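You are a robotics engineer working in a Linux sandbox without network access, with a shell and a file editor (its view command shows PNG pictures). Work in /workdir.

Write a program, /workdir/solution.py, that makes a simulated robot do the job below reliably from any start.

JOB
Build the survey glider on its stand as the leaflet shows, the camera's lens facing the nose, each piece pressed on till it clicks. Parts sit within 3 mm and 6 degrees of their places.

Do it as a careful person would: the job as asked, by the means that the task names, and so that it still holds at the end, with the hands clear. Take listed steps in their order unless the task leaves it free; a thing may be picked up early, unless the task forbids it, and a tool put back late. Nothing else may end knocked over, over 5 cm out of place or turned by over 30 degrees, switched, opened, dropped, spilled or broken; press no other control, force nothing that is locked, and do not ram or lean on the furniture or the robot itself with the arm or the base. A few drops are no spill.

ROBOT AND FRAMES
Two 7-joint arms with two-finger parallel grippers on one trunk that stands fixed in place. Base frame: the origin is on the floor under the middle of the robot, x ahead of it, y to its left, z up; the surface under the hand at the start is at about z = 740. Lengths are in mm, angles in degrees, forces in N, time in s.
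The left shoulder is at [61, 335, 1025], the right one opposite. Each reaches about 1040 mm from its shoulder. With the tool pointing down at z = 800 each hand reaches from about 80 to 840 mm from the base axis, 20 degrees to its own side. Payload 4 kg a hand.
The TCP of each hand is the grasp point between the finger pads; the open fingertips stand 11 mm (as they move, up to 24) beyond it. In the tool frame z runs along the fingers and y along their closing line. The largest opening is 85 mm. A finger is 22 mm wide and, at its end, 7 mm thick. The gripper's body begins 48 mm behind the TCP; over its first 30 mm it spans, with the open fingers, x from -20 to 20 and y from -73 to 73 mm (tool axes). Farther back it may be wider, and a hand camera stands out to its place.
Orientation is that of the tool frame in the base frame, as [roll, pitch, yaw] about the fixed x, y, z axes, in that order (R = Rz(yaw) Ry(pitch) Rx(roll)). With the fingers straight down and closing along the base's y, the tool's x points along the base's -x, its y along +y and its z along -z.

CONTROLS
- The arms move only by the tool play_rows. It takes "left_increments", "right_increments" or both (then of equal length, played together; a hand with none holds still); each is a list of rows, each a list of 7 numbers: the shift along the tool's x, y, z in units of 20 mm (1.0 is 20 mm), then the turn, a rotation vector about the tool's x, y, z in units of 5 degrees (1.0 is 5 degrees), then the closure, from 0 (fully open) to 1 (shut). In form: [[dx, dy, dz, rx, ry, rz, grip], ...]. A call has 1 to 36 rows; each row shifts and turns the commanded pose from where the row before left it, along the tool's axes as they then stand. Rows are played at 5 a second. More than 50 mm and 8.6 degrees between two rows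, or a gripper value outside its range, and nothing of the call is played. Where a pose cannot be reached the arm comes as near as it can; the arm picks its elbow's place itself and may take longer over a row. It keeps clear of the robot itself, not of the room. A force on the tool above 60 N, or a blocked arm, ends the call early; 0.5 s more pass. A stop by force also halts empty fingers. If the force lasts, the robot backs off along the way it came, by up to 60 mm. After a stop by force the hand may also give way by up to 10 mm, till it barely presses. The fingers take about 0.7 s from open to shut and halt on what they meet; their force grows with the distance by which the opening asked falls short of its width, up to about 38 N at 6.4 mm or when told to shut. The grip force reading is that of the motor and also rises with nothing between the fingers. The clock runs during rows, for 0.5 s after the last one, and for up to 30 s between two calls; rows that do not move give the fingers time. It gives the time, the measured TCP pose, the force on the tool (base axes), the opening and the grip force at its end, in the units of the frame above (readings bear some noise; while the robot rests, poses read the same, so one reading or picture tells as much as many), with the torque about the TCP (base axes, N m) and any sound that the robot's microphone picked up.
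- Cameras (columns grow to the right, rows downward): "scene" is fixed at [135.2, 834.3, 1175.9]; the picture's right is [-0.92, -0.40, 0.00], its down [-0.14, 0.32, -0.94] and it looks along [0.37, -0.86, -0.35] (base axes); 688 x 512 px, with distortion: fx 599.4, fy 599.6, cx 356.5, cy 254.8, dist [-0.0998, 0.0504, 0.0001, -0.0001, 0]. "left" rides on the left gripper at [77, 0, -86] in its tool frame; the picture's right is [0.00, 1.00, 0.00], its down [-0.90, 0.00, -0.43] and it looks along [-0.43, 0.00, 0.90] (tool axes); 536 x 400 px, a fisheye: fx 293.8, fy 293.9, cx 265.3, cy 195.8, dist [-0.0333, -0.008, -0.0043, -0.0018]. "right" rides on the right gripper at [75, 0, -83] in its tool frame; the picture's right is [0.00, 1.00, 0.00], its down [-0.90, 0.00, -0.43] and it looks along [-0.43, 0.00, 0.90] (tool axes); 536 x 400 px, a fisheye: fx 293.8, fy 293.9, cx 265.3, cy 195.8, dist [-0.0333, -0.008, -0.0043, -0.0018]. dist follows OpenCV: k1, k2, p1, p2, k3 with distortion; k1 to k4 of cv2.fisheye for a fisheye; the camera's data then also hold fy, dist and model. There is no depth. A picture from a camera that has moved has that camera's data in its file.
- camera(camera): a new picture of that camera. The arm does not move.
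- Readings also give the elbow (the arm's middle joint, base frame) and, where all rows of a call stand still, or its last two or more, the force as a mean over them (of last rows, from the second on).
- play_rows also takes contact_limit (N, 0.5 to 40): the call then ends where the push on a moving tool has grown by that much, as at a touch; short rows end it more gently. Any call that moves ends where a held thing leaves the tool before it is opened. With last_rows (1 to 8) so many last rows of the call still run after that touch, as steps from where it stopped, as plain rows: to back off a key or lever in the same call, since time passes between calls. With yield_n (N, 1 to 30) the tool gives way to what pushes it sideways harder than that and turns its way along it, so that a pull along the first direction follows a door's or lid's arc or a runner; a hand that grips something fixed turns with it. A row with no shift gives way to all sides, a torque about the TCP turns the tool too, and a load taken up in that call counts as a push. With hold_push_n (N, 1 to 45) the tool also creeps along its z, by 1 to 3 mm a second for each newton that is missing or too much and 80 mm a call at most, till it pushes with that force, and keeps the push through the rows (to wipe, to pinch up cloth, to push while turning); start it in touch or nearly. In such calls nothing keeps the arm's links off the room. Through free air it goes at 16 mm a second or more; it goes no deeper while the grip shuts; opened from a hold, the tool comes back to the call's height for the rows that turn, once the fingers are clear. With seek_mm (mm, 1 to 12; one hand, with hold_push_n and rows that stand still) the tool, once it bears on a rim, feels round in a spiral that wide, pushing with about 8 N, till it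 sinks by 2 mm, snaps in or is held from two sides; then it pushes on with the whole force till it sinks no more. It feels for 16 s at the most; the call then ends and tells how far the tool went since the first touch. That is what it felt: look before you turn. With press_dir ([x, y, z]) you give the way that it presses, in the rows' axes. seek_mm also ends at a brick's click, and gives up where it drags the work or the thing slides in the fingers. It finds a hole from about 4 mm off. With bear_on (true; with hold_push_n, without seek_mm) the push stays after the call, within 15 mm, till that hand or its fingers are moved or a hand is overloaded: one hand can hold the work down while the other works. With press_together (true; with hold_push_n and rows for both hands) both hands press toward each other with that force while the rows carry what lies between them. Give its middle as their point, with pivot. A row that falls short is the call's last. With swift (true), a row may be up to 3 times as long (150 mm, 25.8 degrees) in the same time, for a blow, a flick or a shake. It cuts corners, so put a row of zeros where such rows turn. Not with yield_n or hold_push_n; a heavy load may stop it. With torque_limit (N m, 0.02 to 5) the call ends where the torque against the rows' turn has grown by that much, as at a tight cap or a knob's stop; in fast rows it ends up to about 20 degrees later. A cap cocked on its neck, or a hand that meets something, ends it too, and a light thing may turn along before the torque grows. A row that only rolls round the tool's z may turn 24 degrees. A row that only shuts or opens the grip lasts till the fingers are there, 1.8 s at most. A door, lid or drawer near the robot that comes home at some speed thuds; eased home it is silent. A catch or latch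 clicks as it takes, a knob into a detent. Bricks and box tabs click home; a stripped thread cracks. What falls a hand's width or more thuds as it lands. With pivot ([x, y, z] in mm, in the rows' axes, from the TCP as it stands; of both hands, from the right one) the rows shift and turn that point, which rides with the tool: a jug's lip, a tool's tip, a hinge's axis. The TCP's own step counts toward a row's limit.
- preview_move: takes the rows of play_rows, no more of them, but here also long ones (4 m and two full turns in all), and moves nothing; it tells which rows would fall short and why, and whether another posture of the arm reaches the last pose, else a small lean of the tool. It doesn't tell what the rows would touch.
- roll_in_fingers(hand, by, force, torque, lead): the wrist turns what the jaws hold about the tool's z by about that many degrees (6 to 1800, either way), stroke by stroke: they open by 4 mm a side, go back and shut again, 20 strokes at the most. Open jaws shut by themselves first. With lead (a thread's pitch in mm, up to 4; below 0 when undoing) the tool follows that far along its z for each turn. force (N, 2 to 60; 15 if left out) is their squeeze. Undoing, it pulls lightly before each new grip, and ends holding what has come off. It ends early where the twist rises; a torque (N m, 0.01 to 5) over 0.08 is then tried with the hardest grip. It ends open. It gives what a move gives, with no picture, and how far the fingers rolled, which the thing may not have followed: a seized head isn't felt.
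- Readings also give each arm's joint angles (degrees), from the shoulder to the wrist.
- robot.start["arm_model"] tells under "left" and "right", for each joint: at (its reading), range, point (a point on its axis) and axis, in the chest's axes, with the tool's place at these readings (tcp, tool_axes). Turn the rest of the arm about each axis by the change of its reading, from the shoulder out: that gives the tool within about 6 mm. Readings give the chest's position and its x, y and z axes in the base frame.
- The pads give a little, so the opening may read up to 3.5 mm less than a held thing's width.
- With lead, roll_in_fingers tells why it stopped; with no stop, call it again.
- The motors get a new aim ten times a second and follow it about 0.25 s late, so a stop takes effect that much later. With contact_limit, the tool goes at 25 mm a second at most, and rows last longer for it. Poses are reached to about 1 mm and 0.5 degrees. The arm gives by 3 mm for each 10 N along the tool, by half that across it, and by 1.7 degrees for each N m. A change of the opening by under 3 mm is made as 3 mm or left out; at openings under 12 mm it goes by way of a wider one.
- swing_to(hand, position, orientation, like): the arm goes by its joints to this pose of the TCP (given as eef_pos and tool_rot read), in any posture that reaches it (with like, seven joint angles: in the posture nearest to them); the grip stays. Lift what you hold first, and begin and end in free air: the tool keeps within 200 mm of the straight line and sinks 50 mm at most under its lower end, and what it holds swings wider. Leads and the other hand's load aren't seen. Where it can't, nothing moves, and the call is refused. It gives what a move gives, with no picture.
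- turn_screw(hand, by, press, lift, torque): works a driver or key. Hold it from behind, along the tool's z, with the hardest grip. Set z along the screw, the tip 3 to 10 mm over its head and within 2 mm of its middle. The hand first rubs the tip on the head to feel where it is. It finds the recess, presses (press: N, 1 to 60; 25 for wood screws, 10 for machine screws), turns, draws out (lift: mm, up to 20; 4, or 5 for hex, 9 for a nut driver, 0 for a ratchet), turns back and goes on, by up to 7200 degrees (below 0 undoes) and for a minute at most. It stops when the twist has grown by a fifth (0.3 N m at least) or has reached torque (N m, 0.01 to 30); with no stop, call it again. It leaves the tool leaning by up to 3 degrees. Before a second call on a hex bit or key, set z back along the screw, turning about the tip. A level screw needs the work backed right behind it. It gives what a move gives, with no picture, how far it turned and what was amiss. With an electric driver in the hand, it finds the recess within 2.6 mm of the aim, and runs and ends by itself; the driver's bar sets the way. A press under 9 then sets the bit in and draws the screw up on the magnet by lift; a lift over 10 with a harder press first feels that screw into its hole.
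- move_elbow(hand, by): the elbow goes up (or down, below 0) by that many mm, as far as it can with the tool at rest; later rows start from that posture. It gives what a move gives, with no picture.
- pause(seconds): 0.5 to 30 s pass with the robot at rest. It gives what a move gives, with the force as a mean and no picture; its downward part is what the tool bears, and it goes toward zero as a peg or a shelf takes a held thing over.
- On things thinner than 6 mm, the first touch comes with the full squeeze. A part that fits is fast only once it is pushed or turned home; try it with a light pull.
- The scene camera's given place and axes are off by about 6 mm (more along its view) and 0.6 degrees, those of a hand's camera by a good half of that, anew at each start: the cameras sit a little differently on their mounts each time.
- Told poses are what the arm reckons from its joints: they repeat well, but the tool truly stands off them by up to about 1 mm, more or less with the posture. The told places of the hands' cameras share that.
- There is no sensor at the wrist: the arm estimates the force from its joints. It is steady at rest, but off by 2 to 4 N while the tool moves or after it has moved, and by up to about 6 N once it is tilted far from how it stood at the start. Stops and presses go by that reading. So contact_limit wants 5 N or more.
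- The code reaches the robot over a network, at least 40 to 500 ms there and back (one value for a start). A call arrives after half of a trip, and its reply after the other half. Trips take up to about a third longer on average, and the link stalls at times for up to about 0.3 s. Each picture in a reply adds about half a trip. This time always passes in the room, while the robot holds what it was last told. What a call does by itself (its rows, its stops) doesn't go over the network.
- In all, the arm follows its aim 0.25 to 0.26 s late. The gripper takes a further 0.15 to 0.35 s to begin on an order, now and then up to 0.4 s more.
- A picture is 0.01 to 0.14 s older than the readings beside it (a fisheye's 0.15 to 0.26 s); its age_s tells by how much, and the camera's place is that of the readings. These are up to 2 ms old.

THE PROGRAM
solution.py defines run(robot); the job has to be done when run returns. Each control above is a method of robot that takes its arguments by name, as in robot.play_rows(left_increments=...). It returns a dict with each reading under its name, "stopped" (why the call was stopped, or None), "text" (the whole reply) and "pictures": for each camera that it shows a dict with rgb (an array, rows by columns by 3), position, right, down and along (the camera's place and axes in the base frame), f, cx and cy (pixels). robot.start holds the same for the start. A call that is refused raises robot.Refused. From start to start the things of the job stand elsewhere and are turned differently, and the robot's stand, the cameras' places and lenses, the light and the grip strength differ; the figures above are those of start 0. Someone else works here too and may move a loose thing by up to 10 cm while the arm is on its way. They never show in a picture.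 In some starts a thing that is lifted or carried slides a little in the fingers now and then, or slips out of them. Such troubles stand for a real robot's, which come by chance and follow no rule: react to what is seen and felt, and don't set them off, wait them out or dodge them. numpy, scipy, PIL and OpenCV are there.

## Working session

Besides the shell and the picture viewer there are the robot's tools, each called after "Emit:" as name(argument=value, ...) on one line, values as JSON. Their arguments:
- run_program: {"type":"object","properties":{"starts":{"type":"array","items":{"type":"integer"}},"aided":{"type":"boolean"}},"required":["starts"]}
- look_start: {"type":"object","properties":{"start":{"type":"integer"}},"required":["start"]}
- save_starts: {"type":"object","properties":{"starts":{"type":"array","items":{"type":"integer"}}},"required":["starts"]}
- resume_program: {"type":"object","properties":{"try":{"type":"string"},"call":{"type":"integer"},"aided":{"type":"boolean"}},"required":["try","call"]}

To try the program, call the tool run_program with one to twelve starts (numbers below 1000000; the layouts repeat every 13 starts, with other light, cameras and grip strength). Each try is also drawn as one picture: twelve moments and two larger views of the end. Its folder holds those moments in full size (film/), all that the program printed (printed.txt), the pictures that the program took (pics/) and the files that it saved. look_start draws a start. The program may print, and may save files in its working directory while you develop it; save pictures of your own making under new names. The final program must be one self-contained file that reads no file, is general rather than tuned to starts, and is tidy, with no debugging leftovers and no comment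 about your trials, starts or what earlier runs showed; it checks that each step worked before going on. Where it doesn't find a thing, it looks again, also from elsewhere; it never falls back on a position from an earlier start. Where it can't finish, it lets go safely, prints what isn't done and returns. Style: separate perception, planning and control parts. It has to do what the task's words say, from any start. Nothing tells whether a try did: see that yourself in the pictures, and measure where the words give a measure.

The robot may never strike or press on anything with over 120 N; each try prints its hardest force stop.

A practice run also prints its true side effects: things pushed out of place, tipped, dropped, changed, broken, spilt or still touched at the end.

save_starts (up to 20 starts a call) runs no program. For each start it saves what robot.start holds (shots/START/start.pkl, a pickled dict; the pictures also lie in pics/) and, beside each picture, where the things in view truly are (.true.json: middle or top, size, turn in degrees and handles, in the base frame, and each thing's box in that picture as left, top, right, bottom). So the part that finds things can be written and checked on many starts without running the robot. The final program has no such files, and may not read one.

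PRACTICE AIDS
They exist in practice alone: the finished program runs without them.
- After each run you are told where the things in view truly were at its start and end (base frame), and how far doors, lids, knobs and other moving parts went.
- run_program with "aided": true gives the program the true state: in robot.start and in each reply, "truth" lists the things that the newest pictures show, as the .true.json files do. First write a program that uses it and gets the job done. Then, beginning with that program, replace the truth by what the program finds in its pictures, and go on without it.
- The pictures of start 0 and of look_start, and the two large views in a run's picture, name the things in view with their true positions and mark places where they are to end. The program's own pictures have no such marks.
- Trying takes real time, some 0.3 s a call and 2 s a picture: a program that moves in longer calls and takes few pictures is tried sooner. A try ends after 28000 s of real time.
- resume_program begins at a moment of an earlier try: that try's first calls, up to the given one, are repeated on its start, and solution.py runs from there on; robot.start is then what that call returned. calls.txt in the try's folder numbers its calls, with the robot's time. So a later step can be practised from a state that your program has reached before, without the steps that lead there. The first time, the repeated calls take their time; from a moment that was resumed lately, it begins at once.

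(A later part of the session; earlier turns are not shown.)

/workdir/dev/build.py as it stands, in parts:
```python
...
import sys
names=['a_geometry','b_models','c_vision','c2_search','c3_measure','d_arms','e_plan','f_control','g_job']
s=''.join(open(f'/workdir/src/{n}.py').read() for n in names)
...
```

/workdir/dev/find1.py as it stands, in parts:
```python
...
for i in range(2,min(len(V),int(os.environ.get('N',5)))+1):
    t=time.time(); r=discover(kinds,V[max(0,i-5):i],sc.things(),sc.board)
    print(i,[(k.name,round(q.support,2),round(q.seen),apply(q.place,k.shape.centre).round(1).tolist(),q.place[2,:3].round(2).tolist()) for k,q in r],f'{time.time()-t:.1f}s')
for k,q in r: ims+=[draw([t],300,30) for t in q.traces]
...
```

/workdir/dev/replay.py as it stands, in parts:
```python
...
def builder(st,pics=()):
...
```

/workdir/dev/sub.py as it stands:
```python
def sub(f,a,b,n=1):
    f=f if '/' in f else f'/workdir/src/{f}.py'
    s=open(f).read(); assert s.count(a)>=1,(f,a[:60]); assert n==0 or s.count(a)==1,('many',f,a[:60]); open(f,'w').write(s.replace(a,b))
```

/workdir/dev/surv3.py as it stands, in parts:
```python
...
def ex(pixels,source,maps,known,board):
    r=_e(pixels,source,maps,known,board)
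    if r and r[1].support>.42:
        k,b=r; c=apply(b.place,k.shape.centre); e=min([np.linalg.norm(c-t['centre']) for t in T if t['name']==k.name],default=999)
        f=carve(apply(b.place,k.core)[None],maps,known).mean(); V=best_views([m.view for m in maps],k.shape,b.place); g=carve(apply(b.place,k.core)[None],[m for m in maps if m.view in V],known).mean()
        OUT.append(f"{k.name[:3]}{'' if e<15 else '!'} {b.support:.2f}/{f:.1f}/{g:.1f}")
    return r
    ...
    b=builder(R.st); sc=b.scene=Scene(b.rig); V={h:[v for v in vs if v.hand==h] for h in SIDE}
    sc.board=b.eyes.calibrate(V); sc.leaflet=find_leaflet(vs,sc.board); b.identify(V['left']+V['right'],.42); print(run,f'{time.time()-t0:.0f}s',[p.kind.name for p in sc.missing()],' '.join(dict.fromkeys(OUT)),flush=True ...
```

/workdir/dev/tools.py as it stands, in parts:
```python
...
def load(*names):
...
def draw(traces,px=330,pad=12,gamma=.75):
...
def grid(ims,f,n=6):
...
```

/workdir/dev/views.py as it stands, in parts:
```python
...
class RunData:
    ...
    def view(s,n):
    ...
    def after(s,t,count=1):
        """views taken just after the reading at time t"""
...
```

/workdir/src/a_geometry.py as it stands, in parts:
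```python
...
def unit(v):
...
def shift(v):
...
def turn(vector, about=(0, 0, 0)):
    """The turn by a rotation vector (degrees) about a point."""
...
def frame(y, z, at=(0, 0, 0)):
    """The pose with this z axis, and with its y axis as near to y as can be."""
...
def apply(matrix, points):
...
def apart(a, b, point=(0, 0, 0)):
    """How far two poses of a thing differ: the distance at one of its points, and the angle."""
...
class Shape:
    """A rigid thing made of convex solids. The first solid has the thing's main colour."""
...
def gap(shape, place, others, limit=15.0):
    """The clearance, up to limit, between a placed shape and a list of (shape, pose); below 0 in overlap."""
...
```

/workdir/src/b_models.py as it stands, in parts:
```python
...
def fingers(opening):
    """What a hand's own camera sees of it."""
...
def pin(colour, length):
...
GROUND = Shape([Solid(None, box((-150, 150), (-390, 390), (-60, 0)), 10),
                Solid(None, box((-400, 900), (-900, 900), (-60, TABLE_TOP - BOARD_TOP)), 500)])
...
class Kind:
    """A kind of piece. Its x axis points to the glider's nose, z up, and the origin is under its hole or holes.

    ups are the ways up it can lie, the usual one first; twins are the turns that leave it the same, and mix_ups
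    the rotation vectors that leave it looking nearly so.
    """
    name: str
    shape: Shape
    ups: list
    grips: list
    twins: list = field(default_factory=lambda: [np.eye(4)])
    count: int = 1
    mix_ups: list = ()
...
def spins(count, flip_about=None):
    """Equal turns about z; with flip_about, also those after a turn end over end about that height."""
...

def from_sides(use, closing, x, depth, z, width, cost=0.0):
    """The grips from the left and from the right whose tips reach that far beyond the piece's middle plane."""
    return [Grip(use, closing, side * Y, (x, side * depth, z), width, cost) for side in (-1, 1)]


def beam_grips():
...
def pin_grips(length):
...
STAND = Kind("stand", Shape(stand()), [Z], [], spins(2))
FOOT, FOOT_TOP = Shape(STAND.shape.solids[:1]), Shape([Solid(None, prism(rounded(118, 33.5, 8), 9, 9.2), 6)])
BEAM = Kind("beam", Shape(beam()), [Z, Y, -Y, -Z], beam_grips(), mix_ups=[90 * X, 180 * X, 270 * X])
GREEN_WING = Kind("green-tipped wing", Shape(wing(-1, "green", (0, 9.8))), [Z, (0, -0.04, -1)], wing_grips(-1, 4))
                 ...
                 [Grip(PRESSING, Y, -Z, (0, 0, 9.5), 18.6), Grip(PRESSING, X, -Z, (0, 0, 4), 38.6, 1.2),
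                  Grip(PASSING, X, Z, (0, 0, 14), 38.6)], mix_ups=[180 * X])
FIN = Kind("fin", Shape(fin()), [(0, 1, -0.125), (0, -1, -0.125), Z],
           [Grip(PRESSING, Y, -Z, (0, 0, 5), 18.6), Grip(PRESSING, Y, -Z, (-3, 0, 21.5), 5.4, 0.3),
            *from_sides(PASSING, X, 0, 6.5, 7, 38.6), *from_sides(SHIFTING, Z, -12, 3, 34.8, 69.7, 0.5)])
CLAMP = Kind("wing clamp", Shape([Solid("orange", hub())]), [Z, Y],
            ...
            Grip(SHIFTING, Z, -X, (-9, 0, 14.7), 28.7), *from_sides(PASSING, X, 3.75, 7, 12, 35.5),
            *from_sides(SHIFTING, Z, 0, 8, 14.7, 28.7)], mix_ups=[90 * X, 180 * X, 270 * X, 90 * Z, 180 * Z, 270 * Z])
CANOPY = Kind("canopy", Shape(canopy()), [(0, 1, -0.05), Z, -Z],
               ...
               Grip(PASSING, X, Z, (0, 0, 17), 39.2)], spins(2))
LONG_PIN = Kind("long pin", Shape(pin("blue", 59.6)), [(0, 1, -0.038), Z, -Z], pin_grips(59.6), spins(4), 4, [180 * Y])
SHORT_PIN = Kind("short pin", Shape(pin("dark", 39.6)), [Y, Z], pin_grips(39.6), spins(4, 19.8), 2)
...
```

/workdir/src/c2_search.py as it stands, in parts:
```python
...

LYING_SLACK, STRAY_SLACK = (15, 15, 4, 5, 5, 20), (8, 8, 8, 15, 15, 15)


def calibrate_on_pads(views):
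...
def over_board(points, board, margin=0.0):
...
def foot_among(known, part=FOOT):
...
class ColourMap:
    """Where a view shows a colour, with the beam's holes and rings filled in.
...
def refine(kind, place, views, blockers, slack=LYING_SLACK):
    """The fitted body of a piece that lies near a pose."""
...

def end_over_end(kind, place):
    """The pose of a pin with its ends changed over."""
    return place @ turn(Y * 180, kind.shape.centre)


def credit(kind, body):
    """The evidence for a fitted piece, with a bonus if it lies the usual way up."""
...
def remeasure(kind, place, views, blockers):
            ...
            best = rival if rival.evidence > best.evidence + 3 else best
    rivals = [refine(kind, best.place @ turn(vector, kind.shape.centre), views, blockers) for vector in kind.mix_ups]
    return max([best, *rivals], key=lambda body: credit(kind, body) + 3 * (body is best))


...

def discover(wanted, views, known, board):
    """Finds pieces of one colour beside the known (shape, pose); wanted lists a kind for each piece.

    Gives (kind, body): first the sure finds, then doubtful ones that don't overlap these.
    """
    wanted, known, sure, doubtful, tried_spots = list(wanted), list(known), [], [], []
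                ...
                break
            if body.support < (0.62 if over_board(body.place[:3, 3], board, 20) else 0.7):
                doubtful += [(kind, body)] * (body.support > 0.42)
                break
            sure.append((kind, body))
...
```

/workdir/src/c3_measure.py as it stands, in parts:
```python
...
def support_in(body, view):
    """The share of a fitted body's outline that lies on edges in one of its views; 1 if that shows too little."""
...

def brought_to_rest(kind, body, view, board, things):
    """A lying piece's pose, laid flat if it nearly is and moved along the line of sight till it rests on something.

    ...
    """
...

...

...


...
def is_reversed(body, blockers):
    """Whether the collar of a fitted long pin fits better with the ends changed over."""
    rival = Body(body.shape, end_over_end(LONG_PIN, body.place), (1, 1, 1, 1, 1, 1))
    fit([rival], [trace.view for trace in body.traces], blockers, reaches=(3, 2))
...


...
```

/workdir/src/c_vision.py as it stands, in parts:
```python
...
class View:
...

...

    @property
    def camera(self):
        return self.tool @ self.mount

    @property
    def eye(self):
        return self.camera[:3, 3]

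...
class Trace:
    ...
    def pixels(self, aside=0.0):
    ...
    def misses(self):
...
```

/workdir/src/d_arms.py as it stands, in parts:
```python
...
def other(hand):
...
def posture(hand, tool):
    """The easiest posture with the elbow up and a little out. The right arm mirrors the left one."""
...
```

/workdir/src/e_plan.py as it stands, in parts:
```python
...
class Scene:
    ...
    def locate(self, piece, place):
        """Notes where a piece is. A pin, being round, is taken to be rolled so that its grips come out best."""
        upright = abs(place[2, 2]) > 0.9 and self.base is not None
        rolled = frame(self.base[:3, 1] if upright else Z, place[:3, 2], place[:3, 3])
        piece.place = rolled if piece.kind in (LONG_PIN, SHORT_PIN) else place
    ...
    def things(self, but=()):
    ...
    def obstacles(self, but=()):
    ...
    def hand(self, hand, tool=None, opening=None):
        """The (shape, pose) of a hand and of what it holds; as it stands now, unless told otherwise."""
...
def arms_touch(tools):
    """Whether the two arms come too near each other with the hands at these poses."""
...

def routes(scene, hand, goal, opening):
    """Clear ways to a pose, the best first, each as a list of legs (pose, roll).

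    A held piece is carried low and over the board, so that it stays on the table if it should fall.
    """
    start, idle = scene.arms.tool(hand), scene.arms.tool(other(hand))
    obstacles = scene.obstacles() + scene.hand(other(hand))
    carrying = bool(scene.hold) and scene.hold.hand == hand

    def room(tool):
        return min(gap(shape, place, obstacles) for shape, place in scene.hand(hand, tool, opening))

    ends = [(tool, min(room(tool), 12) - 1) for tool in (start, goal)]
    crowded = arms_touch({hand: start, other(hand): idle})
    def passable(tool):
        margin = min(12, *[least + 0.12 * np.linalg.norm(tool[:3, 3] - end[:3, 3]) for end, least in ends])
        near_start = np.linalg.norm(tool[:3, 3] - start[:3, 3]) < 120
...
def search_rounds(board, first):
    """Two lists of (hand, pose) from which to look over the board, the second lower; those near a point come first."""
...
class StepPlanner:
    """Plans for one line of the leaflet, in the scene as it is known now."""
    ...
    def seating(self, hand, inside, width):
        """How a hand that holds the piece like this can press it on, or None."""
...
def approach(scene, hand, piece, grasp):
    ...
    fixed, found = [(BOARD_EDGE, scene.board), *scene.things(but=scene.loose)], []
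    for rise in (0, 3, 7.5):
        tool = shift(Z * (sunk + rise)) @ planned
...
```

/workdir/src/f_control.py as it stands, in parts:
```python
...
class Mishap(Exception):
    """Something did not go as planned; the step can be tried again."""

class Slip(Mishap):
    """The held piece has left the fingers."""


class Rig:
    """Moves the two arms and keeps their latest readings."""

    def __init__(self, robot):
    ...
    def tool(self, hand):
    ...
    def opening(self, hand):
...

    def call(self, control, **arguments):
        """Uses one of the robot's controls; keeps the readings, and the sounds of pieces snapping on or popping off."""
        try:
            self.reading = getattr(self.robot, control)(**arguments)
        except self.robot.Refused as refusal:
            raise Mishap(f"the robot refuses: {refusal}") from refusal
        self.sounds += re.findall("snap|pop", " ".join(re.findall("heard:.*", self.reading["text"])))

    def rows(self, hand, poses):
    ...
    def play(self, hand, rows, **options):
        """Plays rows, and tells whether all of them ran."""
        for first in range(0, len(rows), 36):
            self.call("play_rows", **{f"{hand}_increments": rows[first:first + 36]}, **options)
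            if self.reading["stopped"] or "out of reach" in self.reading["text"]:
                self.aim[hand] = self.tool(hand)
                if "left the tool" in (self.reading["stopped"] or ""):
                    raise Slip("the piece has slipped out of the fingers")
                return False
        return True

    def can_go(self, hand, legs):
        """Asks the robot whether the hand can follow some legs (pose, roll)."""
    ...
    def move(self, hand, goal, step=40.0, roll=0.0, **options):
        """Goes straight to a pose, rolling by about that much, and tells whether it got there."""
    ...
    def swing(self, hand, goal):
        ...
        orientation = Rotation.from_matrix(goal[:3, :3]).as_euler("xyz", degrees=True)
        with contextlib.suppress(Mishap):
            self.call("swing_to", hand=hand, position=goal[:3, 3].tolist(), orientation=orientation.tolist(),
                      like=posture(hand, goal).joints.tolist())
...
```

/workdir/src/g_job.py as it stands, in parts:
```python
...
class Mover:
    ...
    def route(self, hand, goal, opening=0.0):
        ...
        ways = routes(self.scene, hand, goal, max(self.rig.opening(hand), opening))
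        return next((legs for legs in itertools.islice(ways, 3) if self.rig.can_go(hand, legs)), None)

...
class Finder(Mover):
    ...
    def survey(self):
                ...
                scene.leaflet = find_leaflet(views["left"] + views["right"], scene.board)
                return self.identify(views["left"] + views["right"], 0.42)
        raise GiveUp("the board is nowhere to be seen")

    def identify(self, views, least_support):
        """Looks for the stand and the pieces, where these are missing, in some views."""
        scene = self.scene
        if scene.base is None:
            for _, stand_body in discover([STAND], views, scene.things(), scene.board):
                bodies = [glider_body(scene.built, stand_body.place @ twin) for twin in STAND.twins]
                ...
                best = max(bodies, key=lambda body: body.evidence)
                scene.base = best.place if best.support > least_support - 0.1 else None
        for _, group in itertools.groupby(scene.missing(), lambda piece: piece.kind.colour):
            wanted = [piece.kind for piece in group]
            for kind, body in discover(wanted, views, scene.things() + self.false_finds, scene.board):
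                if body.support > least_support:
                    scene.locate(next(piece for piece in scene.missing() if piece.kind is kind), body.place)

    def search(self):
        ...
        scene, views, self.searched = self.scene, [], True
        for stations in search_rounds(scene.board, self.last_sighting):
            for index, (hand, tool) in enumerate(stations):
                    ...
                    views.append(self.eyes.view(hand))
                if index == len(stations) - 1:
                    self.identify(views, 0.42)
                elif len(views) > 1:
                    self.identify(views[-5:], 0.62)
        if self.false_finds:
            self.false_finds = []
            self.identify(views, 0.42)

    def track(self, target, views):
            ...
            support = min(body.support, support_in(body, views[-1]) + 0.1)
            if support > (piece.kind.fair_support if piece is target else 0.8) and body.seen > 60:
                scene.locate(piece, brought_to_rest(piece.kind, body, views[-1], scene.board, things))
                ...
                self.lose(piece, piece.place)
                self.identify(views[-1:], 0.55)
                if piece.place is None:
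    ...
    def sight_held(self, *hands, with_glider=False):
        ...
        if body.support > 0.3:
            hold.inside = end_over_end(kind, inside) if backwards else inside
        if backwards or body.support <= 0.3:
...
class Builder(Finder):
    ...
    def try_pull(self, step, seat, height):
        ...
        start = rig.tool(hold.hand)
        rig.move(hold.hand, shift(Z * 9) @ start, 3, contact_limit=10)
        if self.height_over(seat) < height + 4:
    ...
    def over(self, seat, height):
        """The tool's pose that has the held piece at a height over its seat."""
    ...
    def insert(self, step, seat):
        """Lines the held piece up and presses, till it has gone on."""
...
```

View /workdir/v/a.png

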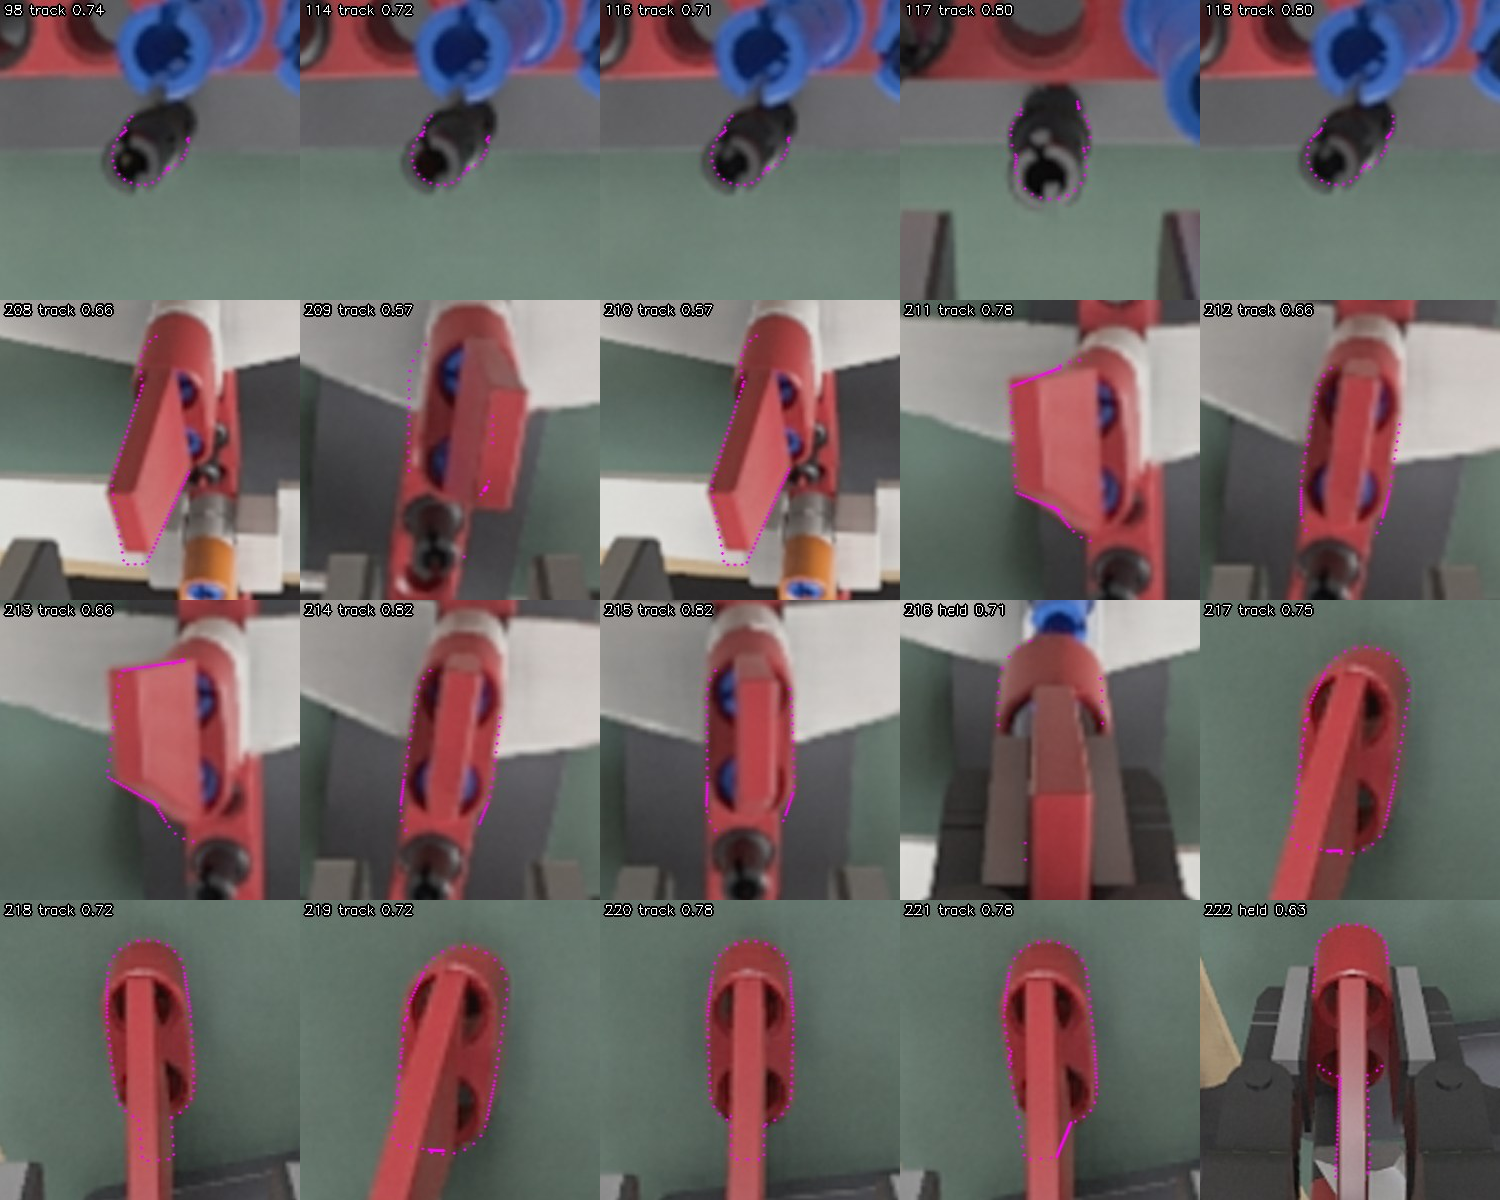

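```bash
cd /workdir && cat dev/cl.py; python3 dev/cl.py 023_start3 2452 2472 left; grep -n "" runs/023_start3/log.txt | awk '$2>2454 && $2<2470' | cut -c1-250; ls runs/023_start3/mishap*
```

```text
"""cl.py RUN t0 t1 hand: calls"""
from replay import *
run,t0,t1,h=sys.argv[1],float(sys.argv[2]),float(sys.argv[3]),sys.argv[4]
for n,k,r in records(run_dir(run)+'/calls.pkl'):
    if t0<=r['t']<=t1 and n!='camera' and (h+'_increments' in k or k.get('hand')==h):
        rows=k.get(h+'_increments',[])
        print(f"{r['t']:.1f}",n[:5],len(rows),rows and round(rows[-1][6],2),{a:b for a,b in k.items() if 'incr' not in a and a not in('hand','press_dir','like','position','orientation')} or '',r[h+'_eef_pos'],r[h+'_tool_rot'],'F',r[h+'_contact_force'],'w',r[h+'_grip_width'],np.round(r[h+'_joint angles']).astype(int).tolist(),(r['stopped'] or '')[:70],[l[:40] for l in r['text'].split('\n') if 'heard' in l] or '')
2452.8 play_ 3 1.0  [539.3, -107.8, 779.1] [179.9, 10.2, -96.8] F [-0.2, -0.2, 1.8] w 18.8 [38, 70, -29, 42, 35, 81, 38]  
2454.5 play_ 5 1.0  [539.3, -108.3, 809.3] [179.9, 10.2, -96.8] F [-1.0, 1.8, 0.0] w 18.4 [37, 68, -31, 40, 36, 85, 38]  
2458.1 play_ 8 1.0  [538.5, -108.1, 992.7] [179.9, 10.2, -96.8] F [0.2, 0.0, -0.9] w 18.4 [46, 68, -28, 2, 36, 117, 54]  
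2461.0 swing 0 []  [626.0, 147.1, 1052.4] [-179.7, 5.7, -94.0] F [-0.2, 2.1, 0.8] w 0.0 [9, 47, -38, 40, 32, 101, 62] stopped (left hand): the held thing left the tool; the commanded pose  ['heard: thud']
2463.8 play_ 9 1.0  [479.8, 365.0, 1058.6] [179.8, -0.2, -90.6] F [0.3, 1.8, 0.8] w 0.0 [-37, 22, -46, 84, 15, 81, 81]  
2465.1 play_ 3 1.0  [480.5, 369.6, 1060.0] [179.7, 0.3, -89.8] F [-1.5, -1.0, -0.3] w 0.0 [-37, 22, -46, 84, 16, 81, 80]  
2469.4 play_ 15 1.0  [479.5, 333.3, 823.2] [-179.6, 10.3, -89.5] F [0.0, 0.6, 0.1] w 0.0 [-14, 37, -30, 109, 39, 47, 48]  
2471.9 play_ 8 1.0  [479.7, 370.7, 1059.5] [179.9, 0.0, -89.8] F [-1.6, 1.5, 0.0] w 0.0 [-37, 21, -45, 84, 15, 81, 81]  
runs/023_start3/mishap_1.pkl
runs/023_start3/mishap_2.pkl
runs/023_start3/mishap_3.pkl
runs/023_start3/mishap_4.pkl
runs/023_start3/mishap_5.pkl
runs/023_start3/mishap_6.pkl
runs/023_start3/mishap_d0.pkl
runs/023_start3/mishap_d10.pkl
runs/023_start3/mishap_d11.pkl
runs/023_start3/mishap_d12.pkl
runs/023_start3/mishap_d2.pkl
runs/023_start3/mishap_d5.pkl
runs/023_start3/mishap_d7.pkl
runs/023_start3/mishap_d8.pkl
runs/023_start3/mishap_d9.pkl
```

```bash
cd /workdir/dev && cat > route1.py <<'EOF'
from views import *
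R=RunData(sys.argv[1]); t=float(sys.argv[2])
for f in sorted(glob.glob(R.d+'/mishap_*.pkl')):
    st=pickle.load(open(f,'rb')); print(f[-14:],st['reading']['t'],st['done'],bool(st['hold']))
    if st['reading']['t']>t and st['reading']['t']<t+10: S0=st
st=S0; st['reading']=[r for r in R.reads if r['t']<=t+.05][-1]; b=builder(st); sc=b.scene; H=sc.hold; step=sc.to_do[0]
seat=StepPlanner(sc,step).seating(H.hand,H.inside,H.grip.width); print(seat)
goal=b.over(seat.seat,step.stroke+18); print(goal.round(1), posture(H.hand,goal), posture(H.hand,b.rig.tool(H.hand)))
obst=sc.obstacles()+sc.hand(other(H.hand))
for T in (b.rig.tool(H.hand),goal): print([round(gap(s,p,obst),1) for s,p in sc.hand(H.hand,T)], arms_touch({H.hand:T,other(H.hand):b.rig.tool(other(H.hand))}))
print(b.rig.tool(other(H.hand))[:3,3])
import sol
f0=sol.follow; s0=sol.settled
def st_(hand,j,tool):
    r=s0(hand,j,tool); print('  leg to',tool[:3,3].round(),None if j is None else j.round(),r is not None); return r
sol.settled=st_
for legs in itertools.islice(routes(sc,H.hand,goal,b.rig.opening(H.hand)),2): print([(l[:3,3].round(),round(r)) for l,r in legs])
EOF
python3 route1.py 023_start3 2454.5 | head -70
```

```text
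3/mishap_1.pkl 2665.8 12 True
3/mishap_2.pkl 2270.1 11 False
3/mishap_3.pkl 2461.0 11 True
3/mishap_4.pkl 2469.4 11 True
3/mishap_5.pkl 2590.3 12 True
3/mishap_6.pkl 1118.4 6 False
/mishap_d0.pkl 136.6 0 True
mishap_d10.pkl 1815.8 10 True
mishap_d11.pkl 2112.8 11 True
mishap_d12.pkl 2665.8 12 True
/mishap_d2.pkl 315.9 2 True
/mishap_d5.pkl 597.3 5 True
/mishap_d7.pkl 1237.9 7 True
/mishap_d8.pkl 1391.6 8 True
/mishap_d9.pkl 1698.0 9 True
Seating(cost=np.float64(0.16688478864063486), seat=array([[  1.,   0.,   0., -70.],
       [  0.,   1.,   0.,   0.],
       [  0.,   0.,   1.,  40.],
       [  0.,   0.,   0.,   1.]]))
[[ 1.000e+00  0.000e+00 -2.000e-01  5.332e+02]
 [ 0.000e+00 -1.000e+00  0.000e+00 -1.120e+01]
 [-2.000e-01 -0.000e+00 -1.000e+00  9.092e+02]
 [ 0.000e+00  0.000e+00  0.000e+00  1.000e+00]] Posture(joints=array([ 22.05957518,  53.41416036, -30.28106664,  53.11062823,
        17.63570843,  86.0991271 , -45.83994897]), elbow=array([ 374.15213814,  208.09940222, 1275.80792783]), wrist=array([ 586.86144291,  -14.86462215, 1213.95095162]), strain=0.0) Posture(joints=array([ 38.83714398,  67.37224483, -27.00495552,  39.89206131,
        32.08839902,  84.45845752,  39.44702223]), elbow=array([ 363.54363053,   91.42558191, 1186.89964324]), wrist=array([ 533.34693674, -162.78605908, 1113.90807672]), strain=0.04778009458370279)
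[7.4, 8.0] False
[15.0, 15.0] False
[ 479.9 -370.5 1058.8]
  leg to [533. -11. 909.] [ 25.  52. -21.  53.  11.  85. -42.] True
  leg to [ 539. -108.  854.] [ 38.  66. -32.  36.  35.  91.  40.] True
  leg to [ 539. -108.  859.] [ 30.  60. -36.  50.  32.  78.  39.] True
  leg to [ 469. -108.  809.] [ 38.  61. -32.  58.  35.  77.  28.] True
  leg to [539. -38. 809.] [ 29.  61. -32.  59.  36.  76.  36.] True
  leg to [ 539. -178.  809.] None False
  leg to [ 538. -122.  888.] [ 41.  66. -32.  27.  35.  98.  42.] True
  leg to [463. -11. 909.] [ 27.  44. -20.  70.   8.  76. -46.] True
  leg to [533.  59. 909.] [ 19.  47. -20.  64.   9.  80. -37.] True
  leg to [533. -81. 909.] [ 32.  60. -23.  37.  13.  93. -46.] True
  leg to [533. -11. 954.] [ 26.  51. -22.  48.  10.  92. -42.] True
  leg to [ 539. -108.  909.] [ 40.  64. -32.  30.  35.  98.  43.] True
  leg to [533. -11. 959.] [ 27.  43. -19.  62.  13.  78. -45.] True
  leg to [547. -12. 988.] [ 27.  52. -22.  37.  12. 100. -41.] True
  leg to [ 533.  -11. 1009.] [ 27.  50. -22.  39.  11. 101. -42.] True
  leg to [459. -34. 979.] [ 31.  43. -36.  62.  30.  90.  34.] True
  leg to [533. -11. 909.] None False
  leg to [ 444.   54. 1079.] [ 22.  31. -21.  62.   5.  97. -41.] True
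  leg to [463. -11. 909.] None False
  leg to [533.  59. 909.] None False
  leg to [533. -81. 909.] None False
  leg to [533. -11. 954.] None False
  leg to [533. -11. 959.] None False
  leg to [547. -12. 988.] None False
  leg to [ 533.  -11. 1009.] None False
  leg to [603. -11. 909.] [ 26.  64. -23.  26.  15. 100. -37.] True
  leg to [ 609. -108.  809.] None False
  leg to [ 444.   54. 1079.] None False
  leg to [603. -11. 909.] None False
  leg to [ 480.  370. 1060.] [-35.  19. -42.  86.  13.  80.  82.] True
```

```bash
cd /workdir/dev && cat > pin1.py <<'EOF'
from views import *
R=RunData('023_start0'); st=pickle.load(open(R.d+'/mishap_d5.pkl','rb')); b=builder(st); sc=b.scene; sc.hold=None
ns=[n for n in sorted(R.pics) if 550<R.times.get(n,1e9)<566]; V=[R.view(n) for n in ns]
known=sc.things(); maps=[ColourMap(v,'dark',known) for v in V]
true=shift((419,0,765))@turn(Z*72)@turn(Y*90)@shift(-Z*19.8); true=frame(Z,true[:3,2],true[:3,3])
q=refine(SHORT_PIN,true,V,known); print(q.support,q.seen,q.evidence,apply(q.place,SHORT_PIN.shape.centre),q.place[2,:3])
ims=[draw([t],300,30) for t in q.traces]
for t in q.traces:
    m=maps[V.index(t.view)]; c=t.pixels().mean(0).astype(int); im=np.dstack([m.alike*m.free,m.alike*m.free,m.free*1.0+0*m.alike]); im=np.pad(im,((45,45),(45,45),(0,0)))[c[1]:c[1]+90,c[0]:c[0]+90]; ims.append(cv2.resize((im*255).astype(np.uint8),(300,300),interpolation=0))
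    print(support_in(q,t.view),np.round(t.trust,1).tolist())
grid(ims,'/workdir/v/a.png',len(q.traces))
EOF
python3 pin1.py
```

```text
0.5778977556223414 115.53359108974352 26.32984610834188 [419.90965936   8.10028709 763.34705792] [0.0060669  0.99973258 0.02231513]
0.486138063213348 [1.0, 1.0, 1.0, 1.0, 1.0, 1.0, 1.0, 1.0, 0.7, 0.8, 0.7, 0.7, 0.7, 0.6, 0.6, 0.6, 0.5, 0.3, 1.0, 1.0, 1.0, 1.0, 1.0, 1.0, 1.0, 1.0, 1.0, 1.0, 1.0, 1.0, 0.5, 0.1, 0.1, 0.0, 0.9, 1.0, 1.0, 0.5, 0.3, 0.3, 0.0, 0.0, 0.0, 0.1, 0.0, 0.6, 0.3, 1.0, 0.1, 0.9, 1.0, 0.1, 0.1, 0.0, 0.0, 0.8, 1.0, 0.1, 0.7, 0.9, 0.4]
1.0 [1.0, 1.0, 0.8, 1.0, 1.0, 1.0, 0.9, 1.0, 1.0, 1.0, 1.0, 1.0, 1.0, 1.0, 1.0, 1.0, 1.0, 1.0, 1.0, 1.0, 1.0, 1.0, 1.0, 1.0, 1.0, 1.0, 1.0, 1.0, 1.0, 1.0, 0.2, 0.2, 0.6]
```

View /workdir/v/a.png

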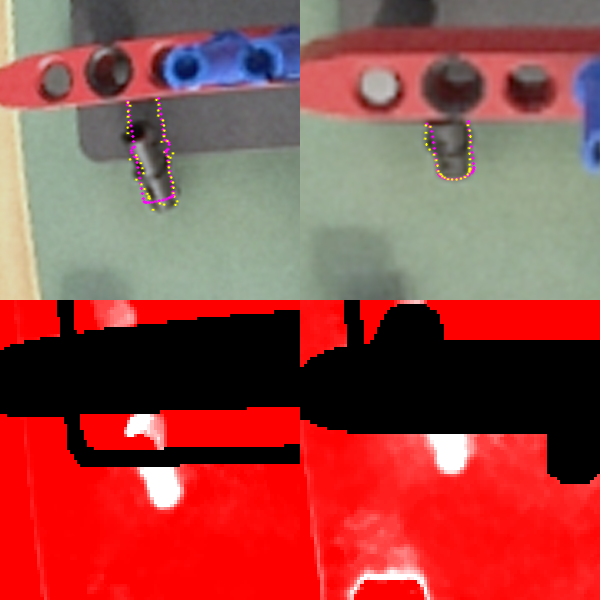

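```bash
cd /workdir/dev && cat > pin2.py <<'EOF'
from views import *
R=RunData('023_start0'); st=pickle.load(open(R.d+'/mishap_d5.pkl','rb')); b=builder(st); sc=b.scene; sc.hold=None
known=sc.things(); ims=[]
p0=frame(Z,(0.2,0.6,0.78),(417.7,-14.5,747))
VV=[R.after(t)[0] for t in (574.6,941,943.1)]
q=refine(SHORT_PIN,p0,VV,known,STRAY_SLACK); q=refine(SHORT_PIN,q.place,VV,known,STRAY_SLACK);print(q.support,q.seen,q.evidence,apply(q.place,SHORT_PIN.shape.centre),q.place[:3,2])
for t in q.traces:
    ims.append(draw([t],400,20)); print(round(support_in(q,t.view),2),np.round(t.trust,1).tolist(),np.round(t.misses(),0).tolist())
grid(ims,'/workdir/v/a.png',3)
EOF
python3 pin2.py
```

```text
0.4611774777257003 512.2709160010606 56.952988353232 [4.18119019e+02 2.20072338e-01 7.65387212e+02] [-0.01271063  0.79471415  0.60685078]
0.56 [1.0, 1.0, 1.0, 0.9, 1.0, 1.0, 1.0, 1.0, 1.0, 0.3, 0.2, 0.4, 0.2, 0.9, 0.9, 0.9, 0.9, 0.9, 1.0, 1.0, 0.9, 1.0, 0.9, 0.9, 1.0, 1.0, 0.2, 0.0, 0.0, 0.1, 0.0, 0.1, 0.0, 0.1, 0.6, 0.1, 0.0, 1.0, 1.0, 1.0, 1.0, 1.0, 1.0, 1.0, 1.0, 1.0, 1.0, 1.0, 1.0, 1.0, 0.2, 0.9, 0.9, 0.1, 0.3, 0.3, 0.1, 0.9, 0.7, 0.2, 0.0, 0.4, 0.5, 0.2, 0.3, 0.5, 0.7, 0.2, 1.0, 0.7, 0.2] [-0.0, 0.0, -0.0, 0.0, 0.0, -1.0, -0.0, -1.0, -1.0, -2.0, -1.0, -1.0, 2.0, -0.0, -0.0, -0.0, -0.0, -0.0, 0.0, 0.0, 1.0, 0.0, -0.0, -1.0, 0.0, -0.0, 0.0, -1.0, -1.0, -1.0, 0.0, 0.0, 1.0, 1.0, -0.0, -1.0, -2.0, 1.0, -0.0, -0.0, -0.0, 0.0, -0.0, 0.0, 0.0, 0.0, 0.0, 0.0, -0.0, -0.0, -1.0, -1.0, -1.0, -0.0, 1.0, 1.0, -0.0, -1.0, 0.0, 1.0, -1.0, -2.0, -1.0, 2.0, 0.0, -1.0, -0.0, -1.0, -0.0, -1.0, -1.0]
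0.39 [0.6, 0.5, 0.5, 0.3, 0.1, 0.0, 0.0, 0.0, 0.0, 0.1, 0.1, 0.1, 0.0, 0.1, 1.0, 1.0, 1.0, 1.0, 1.0, 1.0, 1.0, 1.0, 1.0, 1.0, 1.0, 1.0, 1.0, 1.0, 1.0, 1.0, 0.7, 0.4, 0.5, 0.3, 0.2, 0.1, 0.2, 0.2, 0.5, 0.3, 0.3, 0.3, 0.3, 1.0, 1.0, 1.0, 1.0, 1.0, 1.0, 1.0, 1.0, 0.3, 0.3, 0.3, 0.6, 0.1, 0.7, 0.7, 0.2, 0.2, 0.1, 0.6, 0.5, 0.1, 0.0, 0.1, 0.1, 0.4, 0.3, 0.3, 0.2, 0.1, 0.1, 0.3] [-1.0, -1.0, -1.0, -1.0, -1.0, -1.0, -1.0, -3.0, 0.0, 0.0, -1.0, -1.0, 0.0, -1.0, -1.0, -1.0, -0.0, -0.0, -0.0, -1.0, -1.0, -1.0, -0.0, -0.0, -1.0, -0.0, -1.0, -1.0, -1.0, -0.0, -0.0, -1.0, -1.0, -1.0, 1.0, 0.0, 0.0, -0.0, -1.0, -0.0, -0.0, 0.0, 0.0, -1.0, -1.0, -1.0, -1.0, -1.0, -1.0, -1.0, -2.0, 0.0, -0.0, -0.0, -1.0, 1.0, -0.0, -1.0, 0.0, 0.0, 1.0, -0.0, -0.0, -2.0, -2.0, -1.0, -1.0, -2.0, -2.0, -0.0, 1.0, -0.0, -1.0, -2.0]
0.41 [0.5, 0.5, 0.5, 0.3, 0.1, 0.0, 0.0, 0.1, 0.1, 0.1, 0.0, 0.1, 0.0, 0.2, 0.7, 1.0, 1.0, 1.0, 1.0, 1.0, 1.0, 1.0, 1.0, 1.0, 1.0, 1.0, 1.0, 1.0, 1.0, 1.0, 0.5, 0.5, 0.6, 0.1, 0.3, 0.3, 0.4, 0.3, 0.3, 0.2, 0.2, 0.3, 0.2, 1.0, 1.0, 1.0, 1.0, 1.0, 1.0, 1.0, 1.0, 0.1, 0.1, 0.1, 0.6, 0.1, 0.7, 0.6, 0.3, 0.1, 0.0, 0.7, 0.6, 0.1, 0.1, 0.1, 0.4, 0.2, 0.4, 0.2, 0.1, 0.3, 0.3] [-2.0, -1.0, -1.0, -1.0, -2.0, -2.0, -0.0, 0.0, 0.0, -0.0, -3.0, -1.0, -1.0, -1.0, -1.0, -1.0, -0.0, -1.0, -0.0, -1.0, -1.0, -1.0, 0.0, 0.0, -0.0, 0.0, -0.0, -0.0, 0.0, 0.0, 0.0, 0.0, 0.0, 1.0, 1.0, 0.0, 1.0, 1.0, 0.0, 0.0, 0.0, 1.0, 1.0, -1.0, -0.0, -0.0, -0.0, -1.0, -1.0, -1.0, -1.0, 0.0, -0.0, -0.0, -1.0, -1.0, -1.0, -1.0, -1.0, 0.0, -2.0, -1.0, -1.0, 0.0, -0.0, 0.0, 0.0, -0.0, 0.0, 1.0, 0.0, -0.0, -0.0]
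```

View /workdir/v/a.png

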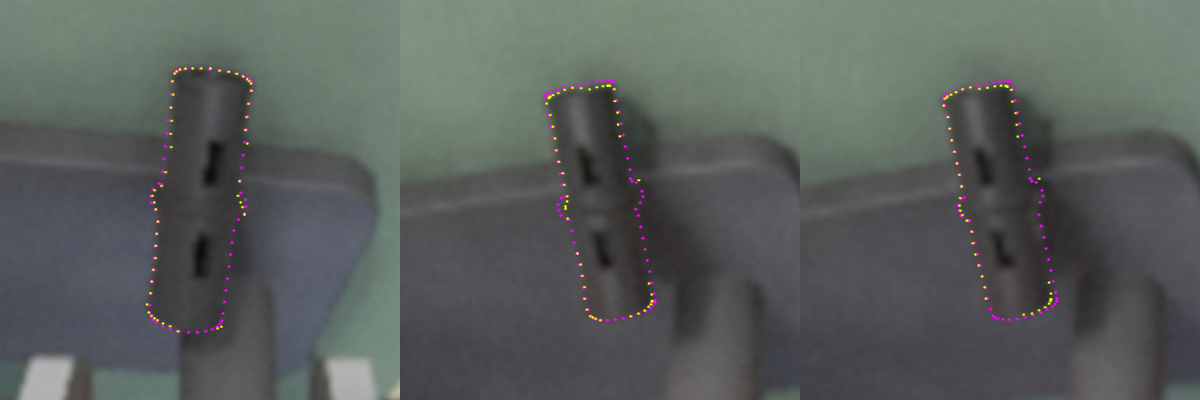

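```bash
cd /workdir && cat > /tmp/t.py <<'EOF'
import sys; sys.path.insert(0,'dev')
from sub import sub
# mix-ups as turns
sub('b_models','''    ups are the ways up it can lie, the usual one first; twins are the turns that leave it the same, and mix_ups
    the rotation vectors that leave it looking nearly so.''','''    ups are the ways up it can lie, the usual one first; twins are the turns that leave it the same, and mix_ups
    those that leave it looking nearly so.''')
sub('b_models','''def from_sides(''','''def turns_about(point, *vectors):
    return [turn(vector, point) for vector in vectors]


def from_sides(''')
sub('b_models','''beam_grips(), mix_ups=[90 * X, 180 * X, 270 * X])''','''beam_grips(), mix_ups=turns_about(
    (10, 0, 9.5), 90 * X, 180 * X, 270 * X, 180 * Y, 180 * Z, 180 * unit(Y + Z), 180 * unit(Y - Z)))''')
sub('b_models','''38.6)], mix_ups=[180 * X])''','''38.6)], mix_ups=turns_about((0, 0, 9.6), 180 * X, 180 * Y, 180 * Z))''')
sub('b_models','''34.8, 69.7, 0.5)])''','''34.8, 69.7, 0.5)],
           mix_ups=[turn(180 * Z)])''')
sub('b_models','''28.7)], mix_ups=[90 * X, 180 * X, 270 * X, 90 * Z, 180 * Z, 270 * Z])''','''28.7)],
           mix_ups=turns_about((0, 0, 14.7), 90 * X, 180 * X, 270 * X, 90 * Z, 180 * Z, 270 * Z))''')
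sub('b_models','''LONG_PIN = Kind("long pin", Shape(pin("blue", 59.6)), [(0, 1, -0.038), Z, -Z], pin_grips(59.6), spins(4), 4, [180 * Y])''',
'''END_OVER_END = turn(180 * Y, 29.8 * Z)
LONG_PIN = Kind("long pin", Shape(pin("blue", 59.6)), [(0, 1, -0.038), Z, -Z], pin_grips(59.6), spins(4), 4,
                [END_OVER_END])''')
sub('c2_search','''def end_over_end(kind, place):
    """The pose of a pin with its ends changed over."""
    return place @ turn(Y * 180, kind.shape.centre)


''','')
sub('c2_search','''best.place @ turn(vector, kind.shape.centre), views, blockers) for vector in kind.mix_ups]''','''best.place @ mix_up, views, blockers) for mix_up in kind.mix_ups]''')
sub('c3_measure','end_over_end(LONG_PIN, body.place)','body.place @ END_OVER_END')
sub('g_job','end_over_end(kind, inside) if','inside @ END_OVER_END if')
# fair support
sub('b_models','''    @property
    def fair_support(self):
        """The share of its outline that a fit finds at least, in a close view. Black shows least."""
        return 0.42 if self.colour == "dark" else 0.52

''','')
sub('c3_measure','''def brought_to_rest(''','''def fair_support(kind, place, things):
    """The share of a piece's outline that a close view shows at least. Black shows least, above all on the foot."""
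    if kind.colour != "dark":
        return 0.52
    return 0.28 if gap(kind.shape, place, foot_among(things)) < 10 else 0.42


def brought_to_rest(''')
sub('g_job','''            if support > (piece.kind.fair_support if piece is target else 0.8) and body.seen > 60:''',
'''            least_support, least_seen = (fair_support(piece.kind, body.place, things), 30) if piece is target else (0.8, 60)
            if support > least_support and body.seen > least_seen:''')
sub('g_job','''            least_support, least_seen = (fair_support(piece.kind, body.place, things), 30) if piece is target else (0.8, 60)
            if support > least_support and body.seen > least_seen:''','''            if (support > fair_support(piece.kind, body.place, things) and body.seen > 30 if piece is target
                    else support > 0.8 and body.seen > 60):''')
# slips in any call
sub('f_control','''class Slip(Mishap):
    """The held piece has left the fingers."""
''','''class Slip(Mishap):
    """The held piece has left the fingers."""


class Refusal(Mishap):
    """The robot has refused a call."""
''')
sub('f_control','''    def call(self, control, **arguments):
        """Uses one of the robot's controls; keeps the readings, and the sounds of pieces snapping on or popping off."""
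        try:
            self.reading = getattr(self.robot, control)(**arguments)
        except self.robot.Refused as refusal:
            raise Mishap(f"the robot refuses: {refusal}") from refusal
        self.sounds += re.findall("snap|pop", " ".join(re.findall("heard:.*", self.reading["text"])))
''','''    def call(self, control, moving, **arguments):
        """Uses one of the robot's controls on a hand, and tells whether it ran to its end.

        Keeps the readings, and the sounds of pieces snapping on or popping off.
        """
        try:
            self.reading = getattr(self.robot, control)(**arguments)
        except self.robot.Refused as refusal:
            raise Refusal(f"the robot refuses: {refusal}") from refusal
        self.sounds += re.findall("snap|pop", " ".join(re.findall("heard:.*", self.reading["text"])))
        if not self.reading["stopped"] and "out of reach" not in self.reading["text"]:
            return True
        self.aim[moving] = self.tool(moving)
        if "left the tool" in (self.reading["stopped"] or ""):
            raise Slip("the piece has slipped out of the fingers")
        return False
''')
sub('f_control','''        for first in range(0, len(rows), 36):
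            self.call("play_rows", **{f"{hand}_increments": rows[first:first + 36]}, **options)
            if self.reading["stopped"] or "out of reach" in self.reading["text"]:
                self.aim[hand] = self.tool(hand)
                if "left the tool" in (self.reading["stopped"] or ""):
                    raise Slip("the piece has slipped out of the fingers")
                return False
        return True
''','''        return all(self.call("play_rows", hand, **{f"{hand}_increments": rows[first:first + 36]}, **options)
                   for first in range(0, len(rows), 36))
''')
sub('f_control','''        with contextlib.suppress(Mishap):
            self.call("swing_to", hand=hand,''','''        with contextlib.suppress(Refusal):
            self.call("swing_to", hand, hand=hand,''')
sub('f_control','''            with contextlib.suppress(Mishap):
                self.call("move_elbow", hand=hand,''','''            with contextlib.suppress(Refusal):
                self.call("move_elbow", hand, hand=hand,''')
# routes with less clearance
sub('e_plan','''def routes(scene, hand, goal, opening):
    """Clear ways to a pose, the best first, each as a list of legs (pose, roll).

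    A held piece is carried low and over the board, so that it stays on the table if it should fall.
    """''','''def routes(scene, hand, goal, opening):
    """A few clear ways to a pose, each as a list of legs (pose, roll): the best roomy ones, then a narrow one."""
    yield from itertools.islice(clear_ways(scene, hand, goal, opening, 12), 3)
    yield from itertools.islice(clear_ways(scene, hand, goal, opening, 3), 1)


def clear_ways(scene, hand, goal, opening, clearance):
    """Ways to a pose that keep a clearance, or less near their ends if it is tight there; the shortest first.

    A held piece is carried low and over the board, so that it stays on the table if it should fall.
    """''')
sub('e_plan','''    ends = [(tool, min(room(tool), 12) - 1) for tool in (start, goal)]''','''    ends = [(tool, min(room(tool), clearance) - 1) for tool in (start, goal)]''')
sub('e_plan','''        margin = min(12, *[least + 0.12 * np.linalg.norm(tool[:3, 3] - end[:3, 3]) for end, least in ends])''',
'''        margin = min(clearance, *[least + clearance * apart(tool, end)[0] / 100 for end, least in ends])''')
sub('g_job','''        return next((legs for legs in itertools.islice(ways, 3) if self.rig.can_go(hand, legs)), None)''','''        return next((legs for legs in ways if self.rig.can_go(hand, legs)), None)''')
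# sunk pieces, higher grips
sub('e_plan','''        """Notes where a piece is. A pin, being round, is taken to be rolled so that its grips come out best."""
''','''        """Notes where a piece is. A pin, being round, is taken to be rolled so that its grips come out best."""
        place = shift(Z * max(0, -gap(piece.kind.shape, place, [(GROUND, self.board)]))) @ place
''')
sub('e_plan','for rise in (0, 3, 7.5):','for rise in (0, 3, 7.5, 10):')
sub('g_job','''        rig.move(hold.hand, shift(Z * 9) @ start, 3, contact_limit=10)''','''        rig.move(hold.hand, shift(Z * 12) @ start, 3, contact_limit=10 if height < 2.5 else 22)''')
EOF
python3 /tmp/t.py; python3 dev/build.py final; python3 dev/lint.py; cd dev; python3 route1.py 023_start3 2454.5 | grep -v "leg to" | tail -3
```

```text
2485 lines
unused def run
unused def __post_init__
undefined set()
[15.0, 15.0] False
[ 479.9 -370.5 1058.8]
[(array([ 538., -122.,  888.]), 0), (array([533., -11., 909.]), -96)]
```

```bash
cd /workdir && cat > /tmp/t.py <<'EOF'
import sys; sys.path.insert(0,'dev')
from sub import sub
sub('c2_search','''def discover(wanted, views, known, board):
    """Finds pieces of one colour beside the known (shape, pose); wanted lists a kind for each piece.

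    Gives (kind, body): first the sure finds, then doubtful ones that don't overlap these.
    """''','''def belief(body, board):
    """How far a find can be trusted: its support, less if little of it shows or it lies in the clutter off the board."""
    return body.support - 10 / (body.seen + 40) - 0.1 * (not over_board(apply(body.place, body.pivot), board))


def discover(wanted, views, known, board, least):
    """Finds pieces of one colour beside the known (shape, pose); wanted lists a kind for each piece.

    Gives (kind, body): first the sure finds, then those with the least belief that don't overlap these.
    """''')
sub('c2_search','''            if body.support < (0.62 if over_board(body.place[:3, 3], board, 20) else 0.7):
                doubtful += [(kind, body)] * (body.support > 0.42)
''','''            if belief(body, board) < SURE:
                doubtful += [(kind, body)] * bool(belief(body, board) > least)
''')
sub('c2_search','''LYING_SLACK, STRAY_SLACK = (15, 15, 4, 5, 5, 20), (8, 8, 8, 15, 15, 15)
''','''LYING_SLACK, STRAY_SLACK = (15, 15, 4, 5, 5, 20), (8, 8, 8, 15, 15, 15)
SURE, LIKELY, POSSIBLE = 0.6, 0.48, 0.37
''')
sub('g_job','''    def identify(self, views, least_support):
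        """Looks for the stand and the pieces, where these are missing, in some views."""''','''    def identify(self, views, least):
        """Looks for the stand and the pieces, where these are missing, in some views; least is the belief needed."""''')
sub('g_job','discover([STAND], views, scene.things(), scene.board)','discover([STAND], views, scene.things(), scene.board, POSSIBLE)')
sub('g_job','best.support > least_support - 0.1','best.support > least - 0.07')
sub('g_job','''scene.things() + self.false_finds, scene.board):
                if body.support > least_support:
                    scene.locate(''','''scene.things() + self.false_finds, scene.board, least):
                scene.locate(''')
sub('g_job','views["right"], 0.42)','views["right"], POSSIBLE)')
sub('g_job','''                if index == len(stations) - 1:
                    self.identify(views, 0.42)
                elif len(views) > 1:
                    self.identify(views[-5:], 0.62)
        if self.false_finds:
            self.false_finds = []
            self.identify(views, 0.42)
''','''                if index == len(stations) - 1:
                    self.identify(views, least)
                elif len(views) > 1:
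                    self.identify(views[-5:], SURE)
        if self.false_finds:
            self.false_finds = []
            self.identify(views, POSSIBLE)
''')
sub('g_job','''        for stations in search_rounds(scene.board, self.last_sighting):''','''        for stations, least in zip(search_rounds(scene.board, self.last_sighting), (LIKELY, POSSIBLE)):''')
sub('g_job','self.identify(views[-1:], 0.55)','self.identify(views[-1:], LIKELY)')
sub('dev/find1.py',"sc.things(),sc.board)\n","sc.things(),sc.board,POSSIBLE)\n")
sub('dev/find1.py',"round(q.support,2),","round(q.support,2),round(belief(q,sc.board),2),")
sub('dev/surv3.py',"{b.support:.2f}/{f:.1f}/{g:.1f}","{belief(b,board):.2f}")
sub('dev/surv3.py',"V['right'],.42)","V['right'],POSSIBLE)")
EOF
python3 /tmp/t.py; python3 dev/build.py final; python3 dev/lint.py; cd dev; (timeout 560 python3 surv3.py 023_start7 023_start4 021_start19 021_start23 021_start27 > /tmp/a.txt 2>&1 &) ; timeout 560 python3 surv3.py 021_start38 021_start39 021_start41 022_start9 020_start37 > /tmp/b.txt 2>&1; sleep 20; cat /tmp/a.txt /tmp/b.txt
```

```text
2490 lines
unused def run
unused def __post_init__
long 1090
undefined set()
Traceback (most recent call last):
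  File "/workdir/dev/surv3.py", line 13, in <module>
    R=RunData(run); st=int(R.d.split('start')[-1]); T=truth(st); t0=time.time(); OUT.clear()
                                                      ~~~~~^^^^
  File "/workdir/dev/tools.py", line 34, in truth
    for t in json.load(open(f'shots/{s}/pics/000_{c}.true.json'))['things']:
                       ~~~~^^^^^^^^^^^^^^^^^^^^^^^^^^^^^^^^^^^^^
FileNotFoundError: [Errno 2] No such file or directory: 'shots/7/pics/000_scene.true.json'
Traceback (most recent call last):
  File "/workdir/dev/surv3.py", line 13, in <module>
    R=RunData(run); st=int(R.d.split('start')[-1]); T=truth(st); t0=time.time(); OUT.clear()
                                                      ~~~~~^^^^
  File "/workdir/dev/tools.py", line 34, in truth
    for t in json.load(open(f'shots/{s}/pics/000_{c}.true.json'))['things']:
                       ~~~~^^^^^^^^^^^^^^^^^^^^^^^^^^^^^^^^^^^^^
FileNotFoundError: [Errno 2] No such file or directory: 'shots/12/pics/000_scene.true.json'
```

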